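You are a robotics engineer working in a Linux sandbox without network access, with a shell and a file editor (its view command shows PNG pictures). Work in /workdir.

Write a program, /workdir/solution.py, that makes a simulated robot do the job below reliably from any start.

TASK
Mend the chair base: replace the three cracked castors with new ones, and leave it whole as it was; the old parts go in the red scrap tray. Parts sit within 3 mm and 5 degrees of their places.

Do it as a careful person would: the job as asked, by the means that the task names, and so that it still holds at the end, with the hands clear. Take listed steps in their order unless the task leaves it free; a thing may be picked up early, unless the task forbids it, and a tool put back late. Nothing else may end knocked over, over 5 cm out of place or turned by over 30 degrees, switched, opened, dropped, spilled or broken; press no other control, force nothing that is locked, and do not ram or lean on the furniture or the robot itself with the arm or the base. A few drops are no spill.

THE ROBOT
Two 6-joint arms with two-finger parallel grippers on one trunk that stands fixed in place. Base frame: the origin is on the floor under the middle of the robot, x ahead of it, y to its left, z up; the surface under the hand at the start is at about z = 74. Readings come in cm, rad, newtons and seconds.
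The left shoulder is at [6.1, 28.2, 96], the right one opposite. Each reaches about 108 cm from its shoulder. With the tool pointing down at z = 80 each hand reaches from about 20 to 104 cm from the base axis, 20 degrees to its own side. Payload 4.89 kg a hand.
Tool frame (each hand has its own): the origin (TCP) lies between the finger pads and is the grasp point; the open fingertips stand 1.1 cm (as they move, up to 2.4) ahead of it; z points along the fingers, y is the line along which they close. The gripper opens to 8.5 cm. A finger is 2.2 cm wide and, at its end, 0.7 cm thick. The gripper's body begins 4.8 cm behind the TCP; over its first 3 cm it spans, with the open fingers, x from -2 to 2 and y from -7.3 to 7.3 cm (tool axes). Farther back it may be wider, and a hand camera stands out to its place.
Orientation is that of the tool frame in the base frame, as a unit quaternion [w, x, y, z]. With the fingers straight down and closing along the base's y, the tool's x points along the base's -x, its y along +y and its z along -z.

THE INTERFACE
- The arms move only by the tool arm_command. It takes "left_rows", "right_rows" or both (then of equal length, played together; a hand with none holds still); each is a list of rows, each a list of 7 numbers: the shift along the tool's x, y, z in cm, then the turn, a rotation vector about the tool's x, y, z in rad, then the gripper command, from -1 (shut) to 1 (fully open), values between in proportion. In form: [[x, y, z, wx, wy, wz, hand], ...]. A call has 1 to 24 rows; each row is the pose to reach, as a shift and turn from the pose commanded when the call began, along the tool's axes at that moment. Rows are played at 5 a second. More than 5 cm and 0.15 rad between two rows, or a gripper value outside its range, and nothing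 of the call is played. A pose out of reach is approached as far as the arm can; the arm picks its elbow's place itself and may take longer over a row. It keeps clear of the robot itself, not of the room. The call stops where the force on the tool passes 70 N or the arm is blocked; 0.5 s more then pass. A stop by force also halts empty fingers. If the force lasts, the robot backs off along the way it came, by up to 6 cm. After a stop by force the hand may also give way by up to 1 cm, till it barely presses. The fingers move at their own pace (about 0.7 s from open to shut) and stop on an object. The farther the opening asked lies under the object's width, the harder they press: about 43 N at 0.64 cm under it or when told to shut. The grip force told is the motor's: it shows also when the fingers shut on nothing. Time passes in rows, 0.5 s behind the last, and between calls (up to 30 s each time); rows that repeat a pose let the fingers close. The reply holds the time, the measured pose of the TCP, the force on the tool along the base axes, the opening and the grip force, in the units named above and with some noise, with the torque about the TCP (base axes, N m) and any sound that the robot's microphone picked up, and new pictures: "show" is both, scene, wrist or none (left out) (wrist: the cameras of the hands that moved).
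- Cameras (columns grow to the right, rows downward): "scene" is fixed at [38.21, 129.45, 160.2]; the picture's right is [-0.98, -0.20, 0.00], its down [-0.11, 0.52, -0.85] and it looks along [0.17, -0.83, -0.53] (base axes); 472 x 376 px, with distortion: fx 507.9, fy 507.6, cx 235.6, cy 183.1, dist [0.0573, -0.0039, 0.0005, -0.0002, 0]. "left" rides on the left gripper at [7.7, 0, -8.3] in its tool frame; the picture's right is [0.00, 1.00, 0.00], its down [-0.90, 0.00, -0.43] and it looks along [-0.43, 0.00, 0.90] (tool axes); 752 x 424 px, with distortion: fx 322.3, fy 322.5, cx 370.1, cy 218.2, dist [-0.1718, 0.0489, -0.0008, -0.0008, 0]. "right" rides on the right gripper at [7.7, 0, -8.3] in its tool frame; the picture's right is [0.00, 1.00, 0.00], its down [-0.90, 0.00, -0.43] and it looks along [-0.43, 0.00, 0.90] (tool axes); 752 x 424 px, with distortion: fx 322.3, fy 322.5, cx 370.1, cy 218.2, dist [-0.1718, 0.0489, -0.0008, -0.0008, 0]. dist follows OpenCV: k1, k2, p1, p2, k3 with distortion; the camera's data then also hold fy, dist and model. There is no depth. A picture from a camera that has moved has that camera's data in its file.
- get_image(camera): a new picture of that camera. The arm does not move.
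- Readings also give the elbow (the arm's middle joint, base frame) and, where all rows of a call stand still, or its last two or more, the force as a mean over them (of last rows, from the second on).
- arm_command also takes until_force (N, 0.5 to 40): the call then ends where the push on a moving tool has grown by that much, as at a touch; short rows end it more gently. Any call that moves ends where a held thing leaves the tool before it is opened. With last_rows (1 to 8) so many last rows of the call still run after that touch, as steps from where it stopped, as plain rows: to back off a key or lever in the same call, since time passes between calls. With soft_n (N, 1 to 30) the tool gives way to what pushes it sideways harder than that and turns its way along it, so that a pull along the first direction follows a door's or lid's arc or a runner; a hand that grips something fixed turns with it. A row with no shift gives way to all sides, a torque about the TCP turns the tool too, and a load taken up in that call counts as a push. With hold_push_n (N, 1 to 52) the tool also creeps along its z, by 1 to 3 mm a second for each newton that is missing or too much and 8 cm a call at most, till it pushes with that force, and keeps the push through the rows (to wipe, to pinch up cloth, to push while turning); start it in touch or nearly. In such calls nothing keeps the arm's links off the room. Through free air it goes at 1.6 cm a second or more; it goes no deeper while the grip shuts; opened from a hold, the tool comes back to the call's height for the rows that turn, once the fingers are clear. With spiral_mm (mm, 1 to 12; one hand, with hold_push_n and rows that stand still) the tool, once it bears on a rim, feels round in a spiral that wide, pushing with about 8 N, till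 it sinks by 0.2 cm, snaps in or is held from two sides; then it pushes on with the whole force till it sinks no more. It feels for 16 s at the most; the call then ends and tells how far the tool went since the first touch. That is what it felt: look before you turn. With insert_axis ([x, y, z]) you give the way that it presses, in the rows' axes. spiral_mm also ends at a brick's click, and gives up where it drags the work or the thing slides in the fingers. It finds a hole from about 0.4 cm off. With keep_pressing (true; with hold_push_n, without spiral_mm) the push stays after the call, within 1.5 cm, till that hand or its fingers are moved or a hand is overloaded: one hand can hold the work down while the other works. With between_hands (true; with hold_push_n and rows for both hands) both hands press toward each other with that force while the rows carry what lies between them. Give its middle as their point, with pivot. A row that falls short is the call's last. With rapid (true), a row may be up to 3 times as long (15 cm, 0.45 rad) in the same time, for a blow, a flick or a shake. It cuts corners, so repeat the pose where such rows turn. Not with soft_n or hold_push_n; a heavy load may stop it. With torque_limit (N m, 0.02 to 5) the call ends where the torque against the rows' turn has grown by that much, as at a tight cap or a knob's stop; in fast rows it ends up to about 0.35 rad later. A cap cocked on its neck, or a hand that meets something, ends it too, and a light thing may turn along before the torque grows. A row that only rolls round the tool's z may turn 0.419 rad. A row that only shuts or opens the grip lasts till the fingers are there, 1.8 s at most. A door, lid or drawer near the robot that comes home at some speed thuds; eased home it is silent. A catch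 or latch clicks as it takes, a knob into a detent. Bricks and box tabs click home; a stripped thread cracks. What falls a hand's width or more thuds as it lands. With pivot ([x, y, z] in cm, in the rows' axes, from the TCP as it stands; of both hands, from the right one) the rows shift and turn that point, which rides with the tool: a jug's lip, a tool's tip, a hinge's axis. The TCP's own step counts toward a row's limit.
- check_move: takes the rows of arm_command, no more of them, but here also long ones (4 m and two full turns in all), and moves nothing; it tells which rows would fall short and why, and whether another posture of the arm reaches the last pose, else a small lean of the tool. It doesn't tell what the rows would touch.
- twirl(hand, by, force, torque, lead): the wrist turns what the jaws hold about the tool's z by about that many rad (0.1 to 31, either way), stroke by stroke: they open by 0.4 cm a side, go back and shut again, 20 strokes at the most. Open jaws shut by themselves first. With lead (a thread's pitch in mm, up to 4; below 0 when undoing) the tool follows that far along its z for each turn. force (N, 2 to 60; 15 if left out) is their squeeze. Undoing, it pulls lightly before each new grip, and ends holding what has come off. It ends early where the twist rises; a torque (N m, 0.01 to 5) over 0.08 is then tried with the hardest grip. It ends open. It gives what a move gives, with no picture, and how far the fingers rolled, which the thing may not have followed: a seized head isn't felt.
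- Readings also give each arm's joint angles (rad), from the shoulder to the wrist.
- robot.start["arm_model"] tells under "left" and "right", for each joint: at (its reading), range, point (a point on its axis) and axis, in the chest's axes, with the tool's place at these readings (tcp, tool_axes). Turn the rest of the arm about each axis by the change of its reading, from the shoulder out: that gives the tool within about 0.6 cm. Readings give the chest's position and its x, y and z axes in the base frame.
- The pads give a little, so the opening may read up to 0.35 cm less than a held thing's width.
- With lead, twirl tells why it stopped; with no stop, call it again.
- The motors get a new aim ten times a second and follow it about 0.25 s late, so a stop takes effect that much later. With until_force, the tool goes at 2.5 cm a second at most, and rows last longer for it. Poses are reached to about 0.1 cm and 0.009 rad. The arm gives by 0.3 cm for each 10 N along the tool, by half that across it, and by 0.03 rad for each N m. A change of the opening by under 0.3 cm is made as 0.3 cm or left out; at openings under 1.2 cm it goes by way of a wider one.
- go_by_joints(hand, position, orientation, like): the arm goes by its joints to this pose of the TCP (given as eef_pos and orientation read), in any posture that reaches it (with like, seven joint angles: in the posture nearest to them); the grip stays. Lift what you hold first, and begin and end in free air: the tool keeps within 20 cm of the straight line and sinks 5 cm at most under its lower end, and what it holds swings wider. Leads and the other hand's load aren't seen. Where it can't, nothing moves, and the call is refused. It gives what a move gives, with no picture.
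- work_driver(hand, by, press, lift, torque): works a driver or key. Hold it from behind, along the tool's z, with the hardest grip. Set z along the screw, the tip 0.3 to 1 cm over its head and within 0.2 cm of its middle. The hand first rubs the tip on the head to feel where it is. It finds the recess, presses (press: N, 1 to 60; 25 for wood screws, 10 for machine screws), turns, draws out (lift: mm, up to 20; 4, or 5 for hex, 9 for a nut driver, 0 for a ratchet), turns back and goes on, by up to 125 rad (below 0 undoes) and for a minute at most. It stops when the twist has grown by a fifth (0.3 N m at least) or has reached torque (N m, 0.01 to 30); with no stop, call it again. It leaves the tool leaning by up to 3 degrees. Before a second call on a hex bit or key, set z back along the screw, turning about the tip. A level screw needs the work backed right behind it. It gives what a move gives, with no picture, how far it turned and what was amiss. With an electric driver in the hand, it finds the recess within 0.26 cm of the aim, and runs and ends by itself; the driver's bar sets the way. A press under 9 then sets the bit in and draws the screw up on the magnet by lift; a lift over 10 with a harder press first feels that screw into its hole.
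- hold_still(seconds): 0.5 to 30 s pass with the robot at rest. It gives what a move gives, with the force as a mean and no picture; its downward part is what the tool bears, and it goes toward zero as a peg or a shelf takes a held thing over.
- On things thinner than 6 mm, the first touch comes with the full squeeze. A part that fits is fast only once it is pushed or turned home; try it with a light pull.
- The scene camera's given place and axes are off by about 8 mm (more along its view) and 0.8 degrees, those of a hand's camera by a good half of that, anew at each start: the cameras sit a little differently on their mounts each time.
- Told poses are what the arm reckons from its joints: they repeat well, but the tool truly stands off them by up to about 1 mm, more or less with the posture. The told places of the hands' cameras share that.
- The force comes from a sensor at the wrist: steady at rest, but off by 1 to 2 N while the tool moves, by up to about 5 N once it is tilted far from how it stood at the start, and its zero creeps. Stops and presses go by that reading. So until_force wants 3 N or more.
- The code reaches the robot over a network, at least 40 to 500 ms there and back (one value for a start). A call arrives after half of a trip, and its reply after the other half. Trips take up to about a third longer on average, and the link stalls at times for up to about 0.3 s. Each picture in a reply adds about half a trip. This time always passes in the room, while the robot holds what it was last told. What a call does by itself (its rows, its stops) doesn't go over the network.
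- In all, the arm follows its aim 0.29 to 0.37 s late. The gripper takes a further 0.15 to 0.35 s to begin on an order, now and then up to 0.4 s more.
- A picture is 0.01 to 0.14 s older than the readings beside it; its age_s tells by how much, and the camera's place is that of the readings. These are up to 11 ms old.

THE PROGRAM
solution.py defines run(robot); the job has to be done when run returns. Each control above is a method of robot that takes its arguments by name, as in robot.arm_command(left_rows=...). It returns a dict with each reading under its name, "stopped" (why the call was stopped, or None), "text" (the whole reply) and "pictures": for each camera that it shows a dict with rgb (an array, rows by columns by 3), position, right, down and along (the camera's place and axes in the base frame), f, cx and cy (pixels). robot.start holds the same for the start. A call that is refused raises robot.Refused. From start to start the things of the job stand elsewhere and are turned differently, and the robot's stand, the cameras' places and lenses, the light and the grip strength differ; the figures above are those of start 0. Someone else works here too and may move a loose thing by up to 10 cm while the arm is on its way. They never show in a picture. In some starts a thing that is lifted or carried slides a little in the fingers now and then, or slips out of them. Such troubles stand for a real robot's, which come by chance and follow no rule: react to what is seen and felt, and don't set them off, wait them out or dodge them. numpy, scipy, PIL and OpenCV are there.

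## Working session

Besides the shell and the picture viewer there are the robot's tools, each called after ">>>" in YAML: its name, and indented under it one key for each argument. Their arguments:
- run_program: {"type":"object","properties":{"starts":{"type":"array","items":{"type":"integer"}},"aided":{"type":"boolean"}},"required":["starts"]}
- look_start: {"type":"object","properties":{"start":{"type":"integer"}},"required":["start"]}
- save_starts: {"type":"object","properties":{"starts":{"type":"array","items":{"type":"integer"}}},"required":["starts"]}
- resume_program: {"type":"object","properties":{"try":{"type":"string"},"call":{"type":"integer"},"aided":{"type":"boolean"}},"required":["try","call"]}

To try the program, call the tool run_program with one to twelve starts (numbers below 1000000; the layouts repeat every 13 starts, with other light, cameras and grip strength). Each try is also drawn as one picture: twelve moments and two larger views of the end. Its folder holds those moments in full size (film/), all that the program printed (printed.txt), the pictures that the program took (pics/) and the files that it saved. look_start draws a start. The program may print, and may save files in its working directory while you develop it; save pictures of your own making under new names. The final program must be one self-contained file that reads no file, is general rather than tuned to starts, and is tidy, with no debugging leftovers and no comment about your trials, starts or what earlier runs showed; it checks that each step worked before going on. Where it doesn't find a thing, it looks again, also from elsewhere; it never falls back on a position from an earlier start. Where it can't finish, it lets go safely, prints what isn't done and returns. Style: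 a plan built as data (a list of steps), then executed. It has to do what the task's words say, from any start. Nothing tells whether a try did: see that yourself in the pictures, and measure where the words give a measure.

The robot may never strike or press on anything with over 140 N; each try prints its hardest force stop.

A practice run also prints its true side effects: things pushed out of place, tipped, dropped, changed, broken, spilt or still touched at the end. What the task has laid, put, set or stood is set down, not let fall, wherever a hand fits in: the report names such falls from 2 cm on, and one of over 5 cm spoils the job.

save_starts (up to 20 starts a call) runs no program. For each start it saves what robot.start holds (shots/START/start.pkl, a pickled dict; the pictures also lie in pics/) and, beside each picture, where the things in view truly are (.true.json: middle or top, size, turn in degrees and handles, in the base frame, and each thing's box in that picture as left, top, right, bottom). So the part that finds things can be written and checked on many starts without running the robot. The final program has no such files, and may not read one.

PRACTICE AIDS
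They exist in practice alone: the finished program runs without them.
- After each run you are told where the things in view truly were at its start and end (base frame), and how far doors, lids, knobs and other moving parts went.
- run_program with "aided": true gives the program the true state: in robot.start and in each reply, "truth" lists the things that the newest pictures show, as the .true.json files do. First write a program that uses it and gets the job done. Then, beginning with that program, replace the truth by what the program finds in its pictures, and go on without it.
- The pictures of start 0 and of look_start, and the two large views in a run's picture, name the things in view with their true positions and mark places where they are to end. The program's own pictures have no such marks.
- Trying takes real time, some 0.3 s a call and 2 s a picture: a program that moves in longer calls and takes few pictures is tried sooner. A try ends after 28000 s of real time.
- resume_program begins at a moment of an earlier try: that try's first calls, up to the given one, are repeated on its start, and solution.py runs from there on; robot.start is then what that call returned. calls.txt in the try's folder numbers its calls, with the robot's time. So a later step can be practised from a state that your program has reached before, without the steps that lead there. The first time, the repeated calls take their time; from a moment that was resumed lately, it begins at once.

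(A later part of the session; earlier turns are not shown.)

View /workdir/a.png

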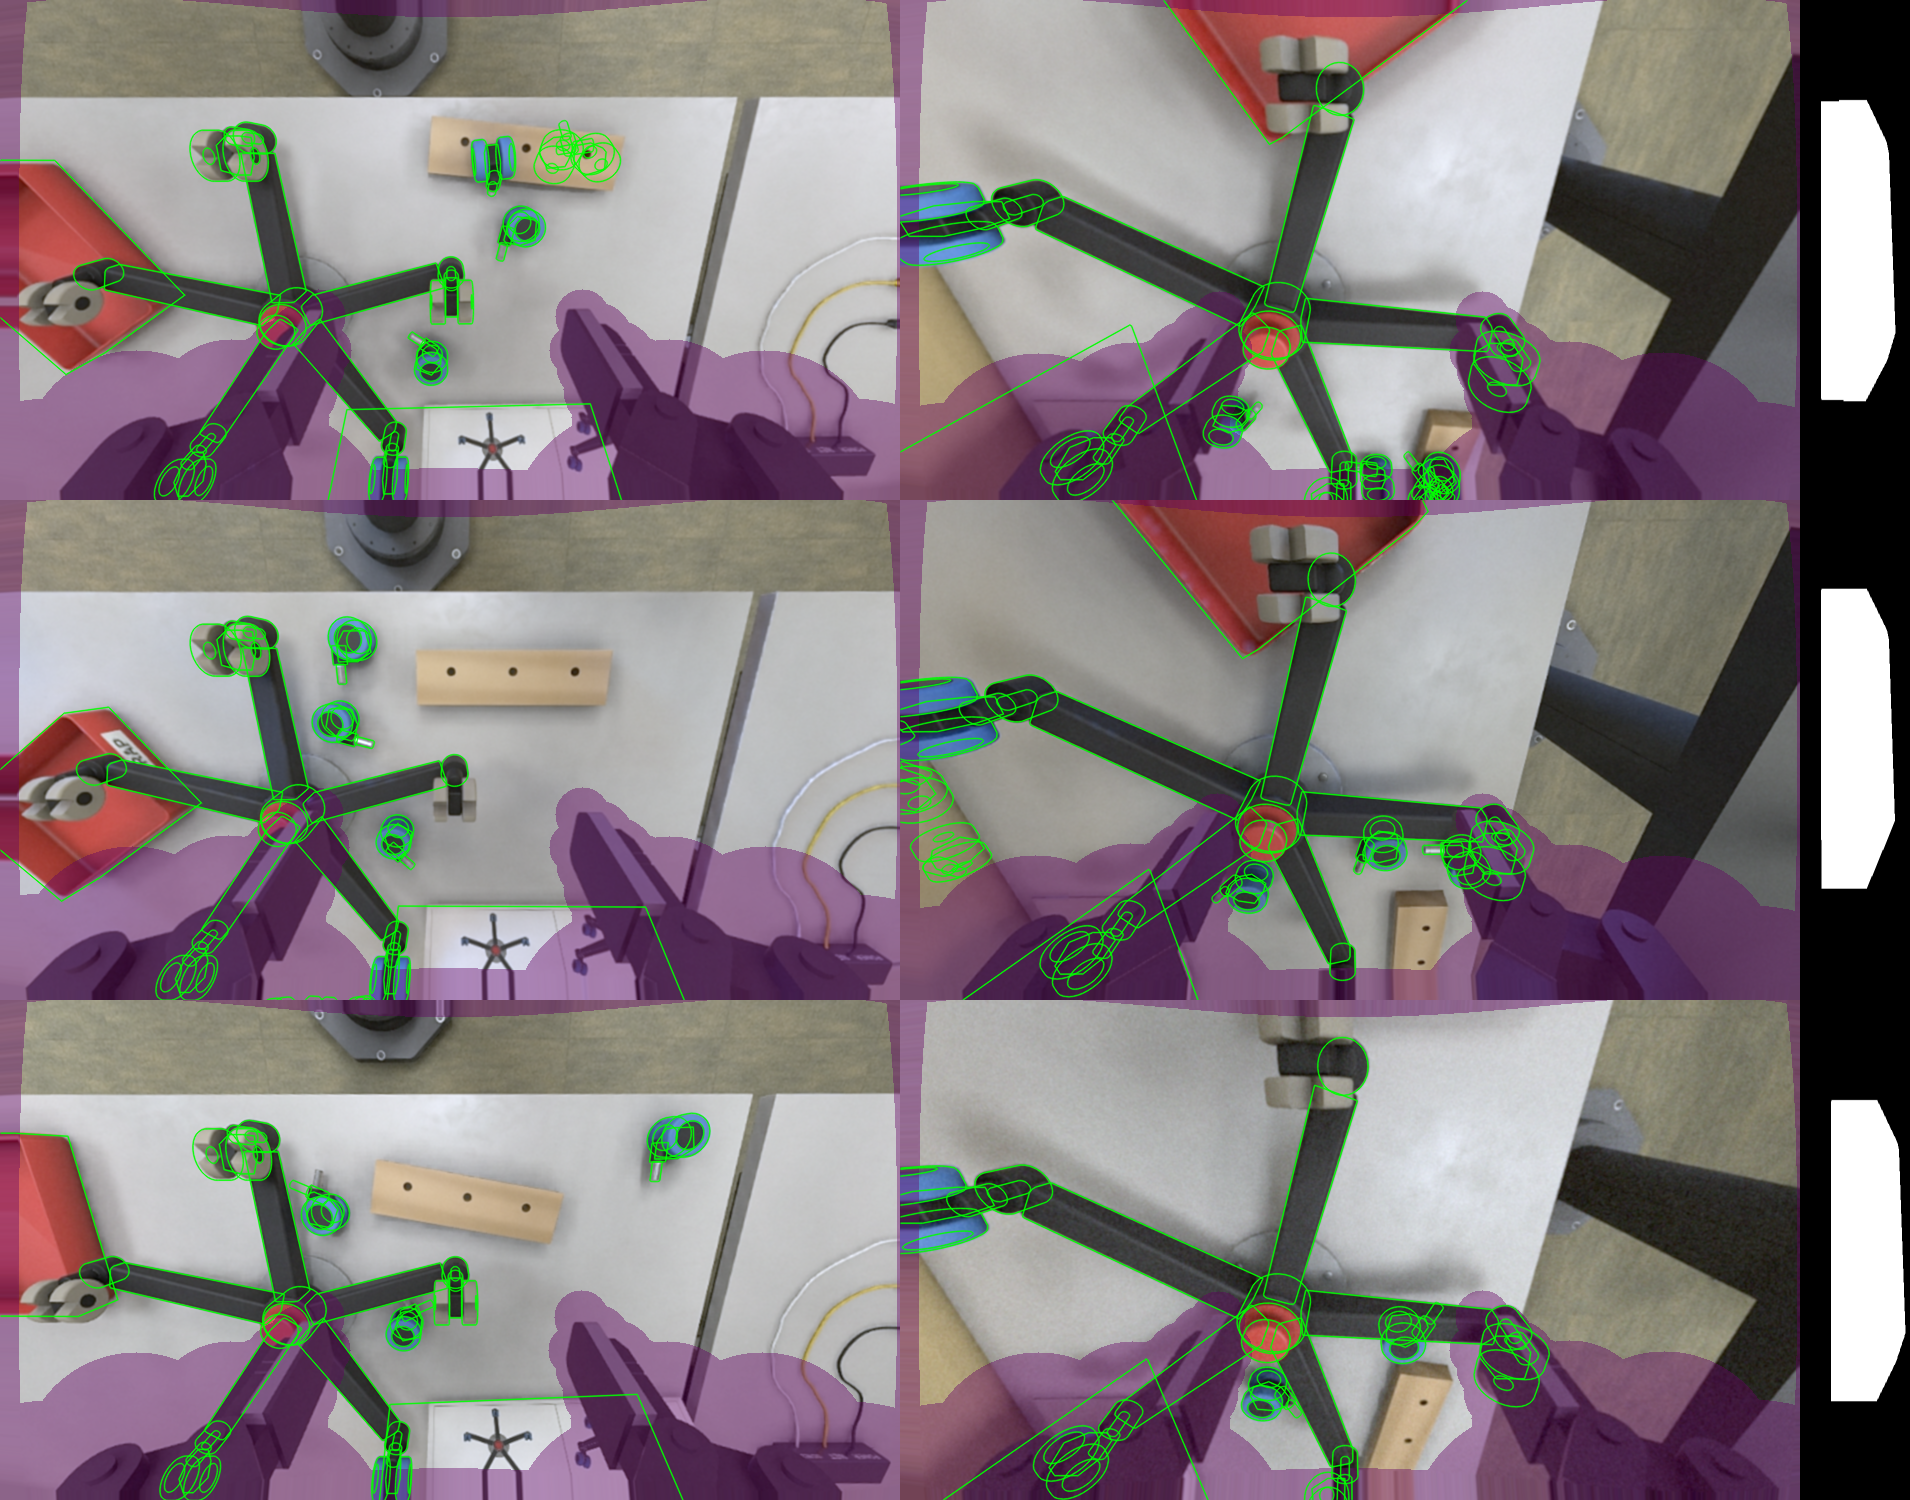

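```bash
cd /workdir && ls -la . src dev runs && cat src/a_shapes.py
```

```text
.:
total 10748
drwxr-xr-x  8 agent agent    4096 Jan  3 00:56 .
drwxr-xr-x 22 root  root     4096 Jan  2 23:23 ..
-rw-r--r--  1 agent agent 3307562 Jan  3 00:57 a.png
-rw-r--r--  1 agent agent  686462 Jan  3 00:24 b.png
drwxr-xr-x  2 agent agent    4096 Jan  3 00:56 dev
-rw-r--r--  1 agent agent 3875108 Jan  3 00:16 m_scene.png
-rw-r--r--  1 agent agent 3086951 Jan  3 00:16 m_w.png
drwxr-xr-x  2 agent agent    4096 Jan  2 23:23 pics
drwxr-xr-x 19 agent agent    4096 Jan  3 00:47 runs
drwxr-xr-x 22 agent agent    4096 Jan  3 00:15 shots
-rw-r--r--  1 agent agent    4014 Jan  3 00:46 solution.py
drwxr-xr-x  2 agent agent    4096 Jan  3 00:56 src
drwxr-xr-x  3 agent agent    4096 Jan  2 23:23 start0
-rw-r--r--  1 agent agent     604 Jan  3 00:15 summ.py

dev:
total 56
drwxr-xr-x 2 agent agent 4096 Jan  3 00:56 .
drwxr-xr-x 8 agent agent 4096 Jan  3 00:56 ..
-rw-r--r-- 1 agent agent 1004 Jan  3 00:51 col.py
-rw-r--r-- 1 agent agent 1873 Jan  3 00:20 e1.py
-rw-r--r-- 1 agent agent 2028 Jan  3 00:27 e2.py
-rw-r--r-- 1 agent agent 2303 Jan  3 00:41 e3.py
-rw-r--r-- 1 agent agent 1489 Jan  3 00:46 e4.py
-rw-r--r-- 1 agent agent 8075 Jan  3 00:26 meas.py
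-rw-r--r-- 1 agent agent  357 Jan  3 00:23 mont.py
-rw-r--r-- 1 agent agent 1446 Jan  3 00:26 p.pkl
-rw-r--r-- 1 agent agent 2403 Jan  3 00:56 tv.py
-rw-r--r-- 1 agent agent 2525 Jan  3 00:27 xlib.py
-rw-r--r-- 1 agent agent  613 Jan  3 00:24 zoom.py

runs:
total 76
drwxr-xr-x 19 agent agent 4096 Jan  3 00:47 .
drwxr-xr-x  8 agent agent 4096 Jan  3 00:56 ..
drwxr-xr-x  4 agent agent 4096 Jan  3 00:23 002_start0
drwxr-xr-x  4 agent agent 4096 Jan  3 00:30 003_start0
drwxr-xr-x  4 agent agent 4096 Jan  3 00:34 004_start0
drwxr-xr-x  4 agent agent 4096 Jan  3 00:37 005_start0
drwxr-xr-x  4 agent agent 4096 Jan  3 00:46 006_start0
drwxr-xr-x  4 agent agent 4096 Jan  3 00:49 007_start1
drwxr-xr-x  4 agent agent 4096 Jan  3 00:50 007_start10
drwxr-xr-x  4 agent agent 4096 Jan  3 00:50 007_start11
drwxr-xr-x  4 agent agent 4096 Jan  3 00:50 007_start12
drwxr-xr-x  4 agent agent 4096 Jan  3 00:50 007_start2
drwxr-xr-x  4 agent agent 4096 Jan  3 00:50 007_start3
drwxr-xr-x  4 agent agent 4096 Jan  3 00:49 007_start4
drwxr-xr-x  4 agent agent 4096 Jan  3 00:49 007_start5
drwxr-xr-x  4 agent agent 4096 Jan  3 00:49 007_start6
drwxr-xr-x  4 agent agent 4096 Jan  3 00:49 007_start7
drwxr-xr-x  4 agent agent 4096 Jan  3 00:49 007_start8
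drwxr-xr-x  4 agent agent 4096 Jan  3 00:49 007_start9

src:
total 48
drwxr-xr-x 2 agent agent  4096 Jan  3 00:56 .
drwxr-xr-x 8 agent agent  4096 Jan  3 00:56 ..
-rw-r--r-- 1 agent agent  6910 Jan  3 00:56 a_shapes.py
-rw-r--r-- 1 agent agent 24679 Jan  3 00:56 b_vision.py
-rw-r--r-- 1 agent agent   627 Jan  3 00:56 c_arm0.py
"""Mend the chair base: scrap its cracked castors and press new ones in.

The hand cameras fit shape models to the base, the castors, the tray and what
stands in the way.  From that a plan is built as a list of steps and carried
out; a step that meets a setback is taken up again after a fresh look.

Lengths are in cm, forces in N, and poses are 4 x 4 matrices in the base frame.
"""
from collections import namedtuple
from itertools import product

import cv2
import numpy as np
from numpy.linalg import inv, norm
from scipy.ndimage import map_coordinates
from scipy.optimize import least_squares
from scipy.spatial.transform import Rotation

UP = np.array([0.0, 0.0, 1.0])
BENCH_ABOUT = 74.0      # first guess of the bench's height; the pictures refine it
FULL_OPENING = 8.5

WHEEL_RADIUS = 2.5
HALF_AXLE = 2.35
TRAIL = 2.0             # from the stem's line to the axle
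STEM_TIP = 5.5          # from the axle's height down to the stem's tip
STEM_LENGTH = 2.2
LEG_LENGTH = 23.6       # from the hub's axis to a socket
SOCKET_TOP = 8.5
TRAY_HALF = (9.0, 12.0)
TRAY_FLOOR = 0.4


class Setback(Exception):
    """A step did not go as expected."""


# ------------------------------------------------------------------ geometry

def shift(x=0.0, y=0.0, z=0.0):
    pose = np.eye(4)
    pose[:3, 3] = x, y, z
    return pose


def spin(x=0.0, y=0.0, z=0.0):
    """A turn, given as a rotation vector in degrees."""
    pose = np.eye(4)
    pose[:3, :3] = cv2.Rodrigues(np.radians([x, y, z]))[0]
    return pose


def nudged(pose, step):
    """The pose shifted by step[:3] and turned on the spot by step[3:] degrees."""
    result = spin(*step[3:]) @ pose
    result[:3, 3] = pose[:3, 3] + step[:3]
    return result


def between(first, second):
    """The step that takes one pose to another, as nudged wants it."""
    turn = Rotation.from_matrix(second[:3, :3] @ first[:3, :3].T)
    return np.r_[second[:3, 3] - first[:3, 3], turn.as_rotvec(degrees=True)]


def close(first, second, distance, degrees):
    step = between(first, second)
    return norm(step[:3]) < distance and norm(step[3:]) < degrees


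def placed(pose, points):
    """Points of a frame in its parent's; works on stacks of poses too."""
    return points @ np.swapaxes(pose[..., :3, :3], -1, -2) + pose[..., None, :3, 3]


def heading(pose):
    return np.degrees(np.arctan2(pose[1, 0], pose[0, 0]))


def wrapped(degrees):
    return (degrees + 180.0) % 360.0 - 180.0


def ramp(value, zero, one):
    return np.clip((value - zero) / (one - zero), 0.0, 1.0)


DOWN = spin(y=180)


# -------------------------------------------------------------------- shapes
# A Part is a convex piece as the cameras see it; side orders the parts of a
# castor along its axle.  A Solid is a box with rounded upright edges that the
# arms keep clear of.

Part = namedtuple("Part", "points colour side", defaults=[0.0])
Solid = namedtuple("Solid", "pose half radius", defaults=[0.0])
Shape = namedtuple("Shape", "parts solids reach")


def outline(radius, low, high, edge):
    """(radius, height) along the side of a piece with rounded edges."""
    if not edge:
        return [(radius, low), (radius, high)]
    cut = 0.293 * edge
    return [(radius - edge, low), (radius - cut, low + cut), (radius, low + edge),
            (radius, high - edge), (radius - cut, high - cut), (radius - edge, high)]


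def drum(radius, low, high, edge=0.0):
    angle = np.linspace(0, 2 * np.pi, 36, endpoint=False)
    return np.vstack([np.c_[r * np.cos(angle), r * np.sin(angle), np.full(36, z)]
                      for r, z in outline(radius, low, high, edge)])


def corners(solid):
    return placed(solid.pose, np.array(list(product((-1, 1), repeat=3))) * solid.half)


def castor_shape(colour, cap, edge):
    """Origin in the middle of the axle (y); the stem lies at -x and points along -z."""
    axle, stem = spin(x=-90), shift(x=-TRAIL)
    hood = [(-2, -2.67), (0.1, -2.67), (1.93, -1.52), (1.4, 1.03), (-1, 1.03), (-2, -0.6)]
    parts = [Part(placed(stem, drum(0.55, -STEM_TIP, -3.0, 0.15)), "steel"),
             Part(placed(stem, drum(0.88, -3.02, -0.7)), "dark"),
             Part(np.array([(x, y, z) for x, z in hood for y in (-0.7, 0.7)]), "dark")]
    for side in (-1, 1):
        wheel = placed(axle, drum(WHEEL_RADIUS, 0.75, HALF_AXLE, edge))
        disc = placed(axle, drum(cap, HALF_AXLE, HALF_AXLE))
        parts += [Part(wheel * (1, side, 1), colour, side * 1.6),
                  Part(disc * (1, side, 1), "dark", side * 3.1)]
    solids = [Solid(axle, (WHEEL_RADIUS, WHEEL_RADIUS, HALF_AXLE), WHEEL_RADIUS),
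              Solid(stem @ shift(z=-3.1), (0.9, 0.9, 2.4), 0.9)]
    return Shape(parts, solids, 6.0)


def base_shape():
    """Origin on the bench under the hub."""
    parts = [Part(drum(3.4, 2.4, 6.9), "dark")]
    solids = [Solid(shift(z=3.8), (3.6, 3.6, 3.8), 3.6), Solid(shift(z=8.7), (2.2, 2.2, 1.1), 2.2),
              Solid(shift(z=0.3), (7.0, 7.0, 0.3), 7.0)]
    leg = np.array([(x, side * y, z) for x, low, high in ((3.0, 2.46, 6.7), (22.0, 5.86, 8.04))
                    for y, z in outline(1.56, low, high, 0.43) for side in (-1, 1)])
    for number in range(5):
        out = spin(z=72 * number)
        end = out @ shift(x=LEG_LENGTH)
        parts += [Part(placed(out, leg), "dark"),
                  Part(placed(end, drum(1.645, 5.57, SOCKET_TOP, 0.1)), "dark")]
        solids += [Solid(out @ shift(12.5, 0, 6.3) @ spin(y=-4), (9.6, 1.56, 1.1)),
                   Solid(out @ shift(12.5, 0, 5.25) @ spin(y=-10), (9.6, 1.56, 1.1)),
                   Solid(end @ shift(z=7.05), (1.65, 1.65, 1.45), 1.65)]
    parts += [Part(drum(3.0, 7.16, 7.61, 0.1), "red"), Part(drum(2.16, 8.55, 9.72, 0.15), "red")]
    return Shape(parts, solids, 30.0)


def tray_shape():
    x, y = TRAY_HALF
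    walls = [Solid(shift(side * (x - 0.15), 0, 2.75), (0.15, y, 2.75)) for side in (-1, 1)]
    walls += [Solid(shift(0, side * (y - 0.15), 2.75), (x, 0.15, 2.75)) for side in (-1, 1)]
    return Shape([Part(corners(Solid(shift(z=2.75), (x, y, 2.75))), "red")], walls, 22.0)


def slab_shape(solid, colour, reach):
    return Shape([Part(corners(solid), colour)], [solid], reach)


SHAPES = {
    "new": castor_shape("blue", 1.62, 0.35),
    "cracked": castor_shape("grey", 0.8, 0.1),
    "base": base_shape(),
    "tray": tray_shape(),
    "block": slab_shape(Solid(shift(z=1.4), (12.5, 3.5, 1.4)), "wood", 20.0),
    "leaflet": slab_shape(Solid(spin(y=-62) @ shift(15, 0, -0.2), (15, 21, 0.2)), "paper", 36.0),
}


class Thing:
    def __init__(self, kind, pose):
        self.kind, self.pose = kind, pose
        self.parts, self.solids, self.reach = SHAPES[kind]

    @property
    def place(self):
        return self.pose[:3, 3]

    @property
    def level(self):
        """Seen from above, a thing hides those of a lower level."""
        return self.place[2] + (SOCKET_TOP if self.kind == "base" else 0.0)
```

```bash
cd /workdir && cat src/b_vision.py
```

```text
# ------------------------------------------------------------------ pictures

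SIZE = (900, 500)
LENS = np.array([[322.0, 0, 450], [0, 322.0, 250], [0, 0, 1]])
NOTHING, BLIND = 255, 254                   # labels beside those of drawn parts
MAP_CORNER, MAP_CELL, MAP_SIZE = np.array([15.0, -100.0]), 0.5, (220, 400)

ON_BENCH = np.array([1, 1, 0, 0, 0, 1.0])   # freedoms of a thing that lies flat
FREE = np.ones(6)


class Eye:
    """A hand camera: its colour cast and how far it sits off its told place."""

    def __init__(self, picture):
        pixels = cv2.blur(picture["rgb"].astype(np.float32), (5, 5))[::4, ::4].reshape(-1, 3)
        light = pixels.min(axis=1)
        low, high = np.percentile(light, (55, 90))
        self.bench_colour = np.median(pixels[(light >= low) & (light <= high)], axis=0)
        self.mount = np.eye(4)


def pinhole(points, lens=LENS):
    return points[..., :2] / np.maximum(points[..., 2:], 0.5) * lens[0, 0] + lens[:2, 2]


class Shot:
    """An undistorted picture, with each pixel's share of the colours that matter."""

    def __init__(self, picture, eye, fingers):
        self.eye = eye
        self.told = shift(*picture["position"])
        axes = np.array([picture["right"], picture["down"], picture["along"]]).T
        self.told[:3, :3] = Rotation.from_matrix(axes).as_matrix()
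        lens = np.array([[picture["f"], 0, picture["cx"]], [0, picture["fy"], picture["cy"]], [0, 0, 1]])
        across, down = cv2.initUndistortRectifyMap(lens, np.array(picture["dist"], float), None,
                                                   LENS, SIZE, cv2.CV_32FC1)
        rows, columns = picture["rgb"].shape[:2]
        self.framed = (across > 2) & (down > 2) & (across < columns - 3) & (down < rows - 3)
        colour = cv2.remap(picture["rgb"].astype(np.float32) / eye.bench_colour, across, down,
                           cv2.INTER_CUBIC, borderMode=cv2.BORDER_REPLICATE)
        self.colour = cv2.GaussianBlur(np.maximum(colour, 0), (0, 0), 0.7)
        self.share = self.colour_shares()
        covered = np.zeros(SIZE[::-1], np.uint8)
        for centre, radius in zip(placed(inv(self.camera), fingers[:, :3]), fingers[:, 3]):
            size = LENS[0, 0] * (radius + 0.45) * norm(centre) / centre[2] ** 2
            cv2.circle(covered, tuple(int(v) for v in pinhole(centre)), int(size), 1, -1)
        self.usable = self.framed & (covered == 0)

    def colour_shares(self):
        red, green, blue = cv2.split(cv2.GaussianBlur(self.colour, (0, 0), 0.8) + 0.04)
        warmth, redness = np.log(red / blue), np.log(red / green)
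        light = np.maximum(red, blue)
        share = {"blue": ramp(warmth, -0.3, -0.7) * ramp(blue, 0.12, 0.22),
                 "red": ramp(redness, 0.5, 0.8) * ramp(red, 0.15, 0.25),
                 "wood": ramp(redness, 0.15, 0.22) * ramp(redness, 0.6, 0.45) * ramp(warmth - redness, 0.1, 0.2),
                 "grey": ramp(warmth, 0.06, 0.13) * ramp(warmth, 0.6, 0.45) * ramp(light, 0.3, 0.45),
                 "bench": ramp(abs(warmth), 0.2, 0.12) * ramp(light, 0.45, 0.6)}
        share["dark"] = ramp(light, 0.58, 0.42) * (1 - share["blue"]) * (1 - share["red"])
        share["steel"] = np.full_like(light, 0.5)
        return share

    @property
    def camera(self):
        return self.told @ self.eye.mount

    def labels(self, things):
        """The things drawn back to front: a label image, and per label what it is."""
        image, drawn = np.full(SIZE[::-1], NOTHING, np.uint8), []
        for thing in sorted(things, key=lambda t: t.level):
            for part, pixels, rim in silhouettes(thing.parts, inv(self.camera) @ thing.pose, LENS):
                fill(image, pixels[rim], len(drawn))
                drawn.append((thing, part, pixels, rim))
        return image, drawn

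    def beside(self, things):
        """Which pixels show something other than the fingers and these things."""
        image, _ = self.labels(things)
        return self.usable & (cv2.erode(image, np.ones((5, 5), np.uint8)) == NOTHING)


def silhouettes(parts, view, lens):
    """Each part's pixels and the indices of its rim, farthest part first."""
    along_axle = -view[:3, 1] @ view[:3, 3]
    for part in sorted(parts, key=lambda p: -abs(along_axle - p.side)):
        points = placed(view, part.points)
        if points[:, 2].min() > 1.0:
            pixels = pinhole(points, lens)
            yield part, pixels, cv2.convexHull(pixels.astype(np.float32), returnPoints=False)[:, 0]


def fill(image, polygon, label):
    cv2.fillConvexPoly(image, (polygon * 16).astype(np.int32), label, shift=4)


def from_above(shots, layers, masks, height):
    """The mean of one layer per shot on a level plane, and how many shots saw each cell."""
    plane = np.array([[MAP_CELL, 0, MAP_CORNER[0]], [0, MAP_CELL, MAP_CORNER[1]], [0, 0, height], [0, 0, 1]])
    rows, columns = np.indices(MAP_SIZE[::-1])
    total = count = 0
    for shot, layer, mask in zip(shots, layers, masks):
        warp = LENS @ inv(shot.camera)[:3] @ plane
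        seen = cv2.warpPerspective(np.dstack([layer * mask, mask]).astype(np.float32), warp, MAP_SIZE,
                                   flags=cv2.INTER_LINEAR | cv2.WARP_INVERSE_MAP)
        depth = warp[2, 0] * columns + warp[2, 1] * rows + warp[2, 2]
        seen[(depth < 5) | (depth > 75)] = 0
        total, count = total + seen[..., 0], count + seen[..., 1]
    return total / np.maximum(count, 0.5), count


def disc_mean(image, radius):
    cells = 2 * int(radius / MAP_CELL) + 1
    disc = cv2.getStructuringElement(cv2.MORPH_ELLIPSE, (cells, cells)).astype(np.float32)
    return cv2.filter2D(image.astype(np.float32), -1, disc / disc.sum())


def peaks(votes, least, apart, most):
    """The places (x, y) of a map's highest peaks."""
    votes = votes.astype(np.float32)
    for _ in range(most):
        _, best, _, cell = cv2.minMaxLoc(votes)
        if best < least:
            return
        yield MAP_CORNER + MAP_CELL * np.array(cell)
        cv2.circle(votes, cell, int(apart / MAP_CELL), 0.0, -1)


# ------------------------------------------------------------- fitting shapes

class Matcher:
    """Scores poses of a thing by how well its parts cover pixels of their colours."""

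    def __init__(self, thing, shots, scene, held=False, most=4):
        self.parts = [part for part in thing.parts if part.colour != "steel"]
        self.colours = sorted({part.colour for part in self.parts})
        self.size = size = 64 if thing.reach < 25 else 160
        self.cells = np.indices((size, size))
        ahead = [t for t in scene if t is not thing and t.level > thing.level - 1]
        patches = []
        for shot in shots:
            ray = placed(inv(shot.camera), thing.place)[0]
            if ray[2] < 0.4 * norm(ray):
                continue
            facing = np.eye(4)
            facing[:3, :3] = Rotation.align_vectors([ray], [UP])[0].as_matrix()
            focal = size / 2 * norm(ray) / thing.reach
            lens = np.array([[focal, 0, size / 2], [0, focal, size / 2], [0, 0, 1]])
            layers = [shot.framed if held else shot.beside(ahead)] + [shot.share[c] for c in self.colours]
            open_view, *shares = [
                cv2.warpPerspective(layer.astype(np.float32), LENS @ facing[:3, :3] @ inv(lens), (size, size),
                                    flags=cv2.INTER_LINEAR | cv2.WARP_INVERSE_MAP) for layer in layers]
            gains = np.array([0 * open_view] + [(2 * share - 1) * open_view for share in shares])
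            patch = (inv(shot.camera @ facing), lens, gains, open_view)
            area = self.draw(patch, thing.pose) > 0
            in_view = open_view[area].sum() / max(area.sum(), 1)
            if in_view > 0.25:
                patches.append((in_view / np.sqrt(norm(ray)), in_view, patch))
        patches = sorted(patches, key=lambda entry: -entry[0])[:most]
        self.in_view = sum(entry[1] for entry in patches)
        self.patches = [entry[2] for entry in patches]

    def draw(self, patch, pose):
        image = np.zeros((self.size, self.size), np.uint8)
        for part, pixels, rim in silhouettes(self.parts, patch[0] @ pose, patch[1]):
            fill(image, pixels[rim], 1 + self.colours.index(part.colour))
        return image

    def score(self, pose):
        return sum(patch[2][(self.draw(patch, pose), *self.cells)].sum() for patch in self.patches)

    def agreement(self, pose):
        """From -1 (nothing of the thing is there) to 1 (all that can be seen is)."""
        area = sum(patch[3][self.draw(patch, pose) > 0].sum() for patch in self.patches)
        return self.score(pose) / max(area, 1.0)

    def climb(self, pose, strides, halvings):
        best = self.score(pose)
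        steps = [sign * row for row in np.diag(strides) if row.any() for sign in (1, -1)]
        for scale in 0.5 ** np.arange(halvings):
            for _ in range(12):
                before = best
                for step in steps:
                    trial = nudged(pose, scale * step)
                    score = self.score(trial)
                    if score > best:
                        best, pose = score, trial
                if best == before:
                    break
        return pose

    def search(self, seeds, strides, keep=3):
        seeds = sorted(seeds, key=self.score, reverse=True)[:keep]
        best = max((self.climb(seed, strides, 2) for seed in seeds), key=self.score)
        return self.climb(best, strides / 2, 3)


def edge_matches(shot, scene, targets, span, held=None):
    """For the visible rims of the targets: (thing, segment ends, edge pixel found nearby)."""
    image, drawn = shot.labels(scene)
    colours = np.array([part.colour for _, part, _, _ in drawn] + ["none"] * (256 - len(drawn)))
    offsets = np.arange(-span - 2, span + 2.1, 0.5)
    for label, (thing, part, pixels, rim) in enumerate(drawn):
        if thing not in targets or part.colour == "steel" and thing is not held:
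            continue
        sides = pixels[np.roll(rim, -1)] - pixels[rim]
        lengths = norm(sides, axis=1)
        ends = np.r_[0, np.cumsum(lengths)]
        stations = np.arange(0, min(ends[-1], 4000), 3.0)
        side = np.searchsorted(ends, stations, "right") - 1
        along = sides[side] / lengths[side, None]
        points = pixels[rim[side]] + along * (stations - ends[side])[:, None]
        normals = along[:, ::-1] * (1, -1)
        usable = shot.framed if thing is held else shot.usable
        visible = np.ones(len(points), bool)
        for offset in (-2, 2, 4):
            column, row = np.clip(np.round(points + offset * normals), 0, np.array(SIZE) - 1).astype(int).T
            there = image[row, column]
            behind = ((there < label) | (there == NOTHING)) & (colours[there] != part.colour)
            visible &= usable[row, column] & (behind if offset > 0 else there == label)
        if not visible.any():
            continue
        points, normals, side = points[visible], normals[visible], side[visible]
        probes = (points[:, None] + normals[:, None] * offsets[:, None]).transpose(2, 0, 1)[::-1]
        share, *colour = [map_coordinates(layer, probes, order=1, mode="nearest")
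                          for layer in (shot.share[part.colour], *shot.colour.transpose(2, 0, 1))]
        colour = np.array(colour)
        contrast = norm(colour[..., 4:] - colour[..., :-4], axis=0)
        before, here, after = contrast[:, 1:-3], contrast[:, 2:-2], contrast[:, 3:-1]
        strength = here * (here >= before) * (here >= after) * (here > 0.07)
        strength *= (0.15 + share[:, :-8]) * (1.15 - share[:, 8:])
        pick = np.arange(len(points)), strength.argmax(axis=1)
        bend = np.minimum(before[pick] - 2 * here[pick] + after[pick], -1e-6)
        offset = offsets[pick[1] + 4] + 0.25 * (before[pick] - after[pick]) / bend
        found = strength[pick] > 0.02
        segments = part.points[np.c_[rim[side], np.roll(rim, -1)[side]]]
        yield thing, segments[found], (points + normals * offset[:, None])[found]


def fit_edges(shots, scene, leeway, spans, eyes=(), held=None):
    """Move things, and the eyes on their mounts, till the shapes' rims lie on the pictures' edges.

    leeway gives for each thing how far (cm and degrees) it may be expected to move.
    """
    things = list(leeway)
    scales = np.array([leeway[thing] for thing in things] + [[0.5] * 6 for _ in eyes], float)
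    origins = [thing.pose for thing in things] + [eye.mount for eye in eyes]
    free = scales > 0

    def adopt(values):
        steps = np.zeros_like(scales)
        steps[free] = values * scales[free]
        poses = [nudged(origin, step) for origin, step in zip(origins, steps)]
        for thing, pose in zip(things, poses):
            thing.pose = pose
        for eye, pose in zip(eyes, poses[len(things):]):
            eye.mount = pose

    def misfit(values, matches, softness):
        adopt(values)
        result = [values]
        for shot, thing, segments, pixels in matches:
            ends = pinhole(placed(inv(shot.camera) @ thing.pose, segments))
            along, to = ends[:, 1] - ends[:, 0], pixels - ends[:, 0]
            gap = (to[:, 0] * along[:, 1] - to[:, 1] * along[:, 0]) / norm(along, axis=1)
            result.append(np.sign(gap) * softness * np.sqrt(np.log1p((gap / softness) ** 2)))
        return np.concatenate(result)

    values = np.zeros(free.sum())
    for span in spans:
        matches = []
        for shot in shots:
            found = list(edge_matches(shot, scene, things, span, held))
            for thing in things:
                own = [match[1:] for match in found if match[0] is thing]
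                if own:
                    matches.append((shot, thing, *map(np.concatenate, zip(*own))))
        values = least_squares(misfit, values, args=(matches, max(0.5, span / 4)), max_nfev=12).x
        adopt(values)


# ---------------------------------------------------------- what is on the bench

FLAT = [spin(z=yaw) @ spin(x=side) for side in (90, -90) for yaw in range(0, 360, 30)]
ON_RIMS = [spin(z=yaw) @ spin(y=tilt) for tilt in (49, -90) for yaw in range(0, 360, 30)]
ANY_WAY = [spin(z=yaw) @ spin(x=lean) @ spin(y=tilt)
           for yaw in range(0, 360, 30) for lean in (-45, 0, 45) for tilt in range(0, 360, 60)]


class Socket:
    """The end of a leg: where its hole is, what sits in it and whether that is pressed home."""

    def __init__(self, number, base):
        self.number, self.base = number, base
        self.castor, self.fast, self.heading = None, True, 0.0

    @property
    def mouth(self):
        return (self.base.pose @ spin(z=72 * self.number) @ shift(LEG_LENGTH, 0, SOCKET_TOP))[:3, 3]

    @property
    def mended(self):
        return self.holds("new") and self.fast

    def holds(self, kind):
        return self.castor is not None and self.castor.kind == kind

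    def seat(self, yaw):
        """The pose of a castor that sits home with this heading."""
        return shift(*self.mouth) @ spin(z=yaw) @ shift(TRAIL, 0, STEM_TIP - STEM_LENGTH)


class World:
    """What the pictures have shown so far."""

    def __init__(self):
        self.base, self.held, self.bench = None, None, None
        self.sockets, self.loose, self.props = [], [], {}

    @property
    def top(self):
        return self.base.place[2] if self.base else BENCH_ABOUT

    @property
    def scene(self):
        things = [self.base, *self.props.values(), *self.loose, *(s.castor for s in self.sockets), self.held]
        return [thing for thing in things if thing]

    def castors(self, kind):
        return [thing for thing in self.scene if thing.kind == kind]

    def in_tray(self, castor):
        if "tray" not in self.props:
            return False
        x, y, z = placed(inv(self.props["tray"].pose), castor.place)[0]
        return abs(x) < TRAY_HALF[0] - 1.5 and abs(y) < TRAY_HALF[1] - 1.5 and z < 6.5

    def floor_under(self, castor):
        return self.top + TRAY_FLOOR * self.in_tray(castor)

    def votes(self, shots, colours, height, ignored):
        layers = [sum(shot.share[colour] for colour in colours) for shot in shots]
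        return from_above(shots, layers, [shot.beside(ignored) for shot in shots], self.top + height)

    def find_base(self, shots):
        """Look for a small red knob with five dark legs round it."""
        red, _ = self.votes(shots, ["red"], 8.5, [])
        for x, y in peaks(disc_mean(red, 2.5) - 1.5 * disc_mean(red, 6.0), 0.1, 6.0, 5):
            base = Thing("base", shift(x, y, BENCH_ABOUT))
            matcher = Matcher(base, shots, [])
            base.pose = matcher.search([base.pose @ spin(z=yaw) for yaw in range(0, 72, 4)], ON_BENCH * 1.5, 2)
            if matcher.in_view > 0.6 and matcher.agreement(base.pose) > 0.55:
                self.base = base
                self.sockets = [Socket(number, base) for number in range(5)]
                return True
        return False

    def calibrate(self, shots):
        """The base, seen from many sides, gives its own pose and the cameras' mounts."""
        eyes = list(dict.fromkeys(shot.eye for shot in shots))
        leeway = {self.base: (2, 2, 1, 0, 0, 3)}
        fit_edges(shots, [self.base], leeway, (14, 8, 4), eyes)
        self.read_sockets(shots)
        fit_edges(shots, self.scene, leeway, (3, 2), eyes)
        taken = [socket for socket in self.sockets if socket.castor]
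        for socket in taken:
            fit_edges(shots, self.scene, {socket.castor: (0.3, 0.3, 0, 0, 0, 8)}, (4, 2))
        headings = np.array([heading(socket.castor.pose) for socket in taken])
        for socket, own in zip(taken, headings):
            others = wrapped(headings - own)
            socket.heading = own + np.median(others[abs(others) < 8])
            socket.castor.pose = socket.seat(socket.heading)

    def read_sockets(self, shots):
        """Tell for each socket in view whether it holds a new castor, a cracked one or none."""
        for socket in self.sockets:
            others = [thing for thing in self.scene if thing is not socket.castor]
            readings = []
            for kind in ("new", "cracked"):
                matcher = Matcher(Thing(kind, socket.seat(socket.heading)), shots, others)
                if matcher.in_view > 1.2:
                    yaw = max(socket.heading + np.arange(0, 360, 6), key=lambda a: matcher.score(socket.seat(a)))
                    readings.append((matcher.agreement(socket.seat(yaw)), kind, yaw))
            if readings:
                agreement, kind, yaw = max(readings)
                if agreement < 0.45:
                    socket.castor, socket.fast = None, False
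                elif not (socket.holds(kind) and socket.fast):
                    socket.castor = Thing(kind, socket.seat(yaw))

    def map_bench(self, shots):
        """Outline the bench top round the base, and find the foot of the leaflet on it."""
        plain, _ = self.votes(shots, ["bench"], 0.0, self.scene)
        plain = cv2.erode((plain > 0.7).astype(np.uint8), np.ones((5, 5), np.uint8))
        _, patches = cv2.connectedComponents(plain)
        rows, columns = np.indices(plain.shape)
        x, y = MAP_CORNER[0] + MAP_CELL * columns, MAP_CORNER[1] + MAP_CELL * rows
        near = np.hypot(x - self.base.place[0], y - self.base.place[1]) < LEG_LENGTH
        cells = cv2.findNonZero(np.isin(patches, patches[near & (plain > 0)]).astype(np.uint8))
        self.bench = cv2.fillConvexPoly(np.zeros_like(plain), cv2.convexHull(cells), 1)

        light, seen = from_above(shots, [shot.colour.min(axis=2) for shot in shots],
                                 [shot.beside(self.scene) for shot in shots], self.top)
        behind, before = np.roll(light, -2, axis=1), np.roll(light, 1, axis=1)
        foot = ramp(behind - before, 0.1, 0.3) * (behind > 0.8) * (np.roll(seen, 1, axis=1) > 0.9)
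        foot = (foot * self.bench * (x > self.base.place[0])).astype(np.float32)
        lines = []
        for yaw in range(-30, 31):
            dx, dy = np.round(42 * 16 * spin(z=yaw)[:2, 1]).astype(int)
            line = cv2.line(np.zeros((87, 87), np.float32), (688 - dx, 688 - dy), (688 + dx, 688 + dy), 1, 1, 8, 4)
            _, best, _, cell = cv2.minMaxLoc(cv2.filter2D(foot, -1, line / line.sum()))
            lines.append((best, cell, yaw))
        best, cell, yaw = max(lines)
        if best > 0.45:
            place = MAP_CORNER + MAP_CELL * np.array(cell)
            self.props["leaflet"] = Thing("leaflet", shift(*place, self.top) @ spin(z=yaw))

    def polish(self, thing, shots):
        """Fit a thing to the edges; a castor that lies about flat is taken to lie quite flat."""
        scene = list(dict.fromkeys([*self.scene, thing]))
        if thing.kind in ("new", "cracked"):
            fit_edges(shots, scene, {thing: (0.5, 0.5, 0.5, 10, 10, 10)}, (5, 3))
            axle = thing.pose[:3, 1] * np.sign(thing.pose[2, 1])
            if axle[2] < np.cos(np.radians(7)):
                return
            thing.pose = nudged(thing.pose, np.r_[0, 0, 0, np.degrees(np.cross(axle, UP))])
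            fit_edges(shots, scene, {thing: (0.3, 0.3, 0.2, 0, 0, 10)}, (4, 2))
        else:
            fit_edges(shots, scene, {thing: (0.5, 0.5, 0, 0, 0, 3)}, (6, 3))

    def confirm(self, thing, shots):
        """Whether a thing still lies where it was; None where the shots don't show that place."""
        matcher = Matcher(thing, shots, self.scene)
        if matcher.in_view < 0.4:
            return None
        before = thing.pose
        if matcher.agreement(before) > 0.2:
            self.polish(thing, shots)
            if matcher.agreement(thing.pose) > (0.8 if thing.kind in self.props else 0.5):
                return True
        thing.pose = before
        return False

    def find_prop(self, kind, shots):
        colour = SHAPES[kind].parts[0].colour
        votes, _ = self.votes(shots, [colour], 2.5, self.scene)
        for x, y in peaks(disc_mean(votes * self.bench, 12.0), 0.1, 12.0, 3):
            thing = Thing(kind, shift(x, y, self.top))
            seeds = [thing.pose @ spin(z=yaw) for yaw in range(0, 180, 10)]
            for _ in range(2):
                matcher = Matcher(thing, shots, self.scene)
                thing.pose = matcher.search(seeds, ON_BENCH * (2, 2, 0, 0, 0, 6))
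                seeds = [thing.pose]
            if self.confirm(thing, shots):
                self.props[kind] = thing
                return

    def find_castors(self, kind, shots, wanted):
        """Add castors of a kind that the shots show, till as many as wanted are known."""
        colours, least = (["blue"], 0.2) if kind == "new" else (["grey", "dark"], 0.45)
        votes, seen = self.votes(shots, colours, 3.3, [t for t in self.scene if t.kind not in self.props])
        for x, y in peaks(disc_mean(votes * (seen > 1.5), 2.5) * self.bench, least, 4.0, 8):
            if len(self.castors(kind)) >= wanted:
                return
            castor = Thing(kind, shift(x, y, self.top + 3.3))
            matcher = Matcher(castor, shots, self.scene)
            if matcher.in_view < 1.2:
                continue
            strides = np.array([0.6, 0.6, 0.6, 16, 16, 16])
            flat = matcher.search([shift(x, y, self.top + HALF_AXLE) @ way for way in FLAT], ON_BENCH * strides)
            middle = matcher.climb(flat, np.array([1, 1, 1, 0, 0, 0.0]), 2)[:3, 3]
            loose = matcher.search([shift(*middle) @ way for way in ANY_WAY + FLAT], strides, 6)
            loose = matcher.search([loose @ spin(z=flip) @ spin(y=tilt)
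                                    for flip in (0, 180) for tilt in range(0, 360, 15)], strides / 2)
            castor.pose = flat if matcher.score(flat) > 0.96 * matcher.score(loose) else loose
            apart = all(norm(castor.place - other.place) > 4.0 for other in self.loose)
            if apart and 1.7 < castor.place[2] - self.top < 9 and self.confirm(castor, shots):
                self.loose.append(castor)

    def update(self, shots, wanted):
        """Bring the loose things up to date; wanted is how many castors of each kind there are."""
        for kind in ("tray", "block"):
            if kind in self.props and self.confirm(self.props[kind], shots) is False:
                del self.props[kind]
        for castor in list(self.loose):
            if self.confirm(castor, shots) is False:
                self.loose.remove(castor)
        self.find_castors("new", shots, wanted["new"])
        for kind in ("tray", "block"):
            if kind not in self.props:
                self.find_prop(kind, shots)
        self.find_castors("cracked", shots, wanted["cracked"])
```

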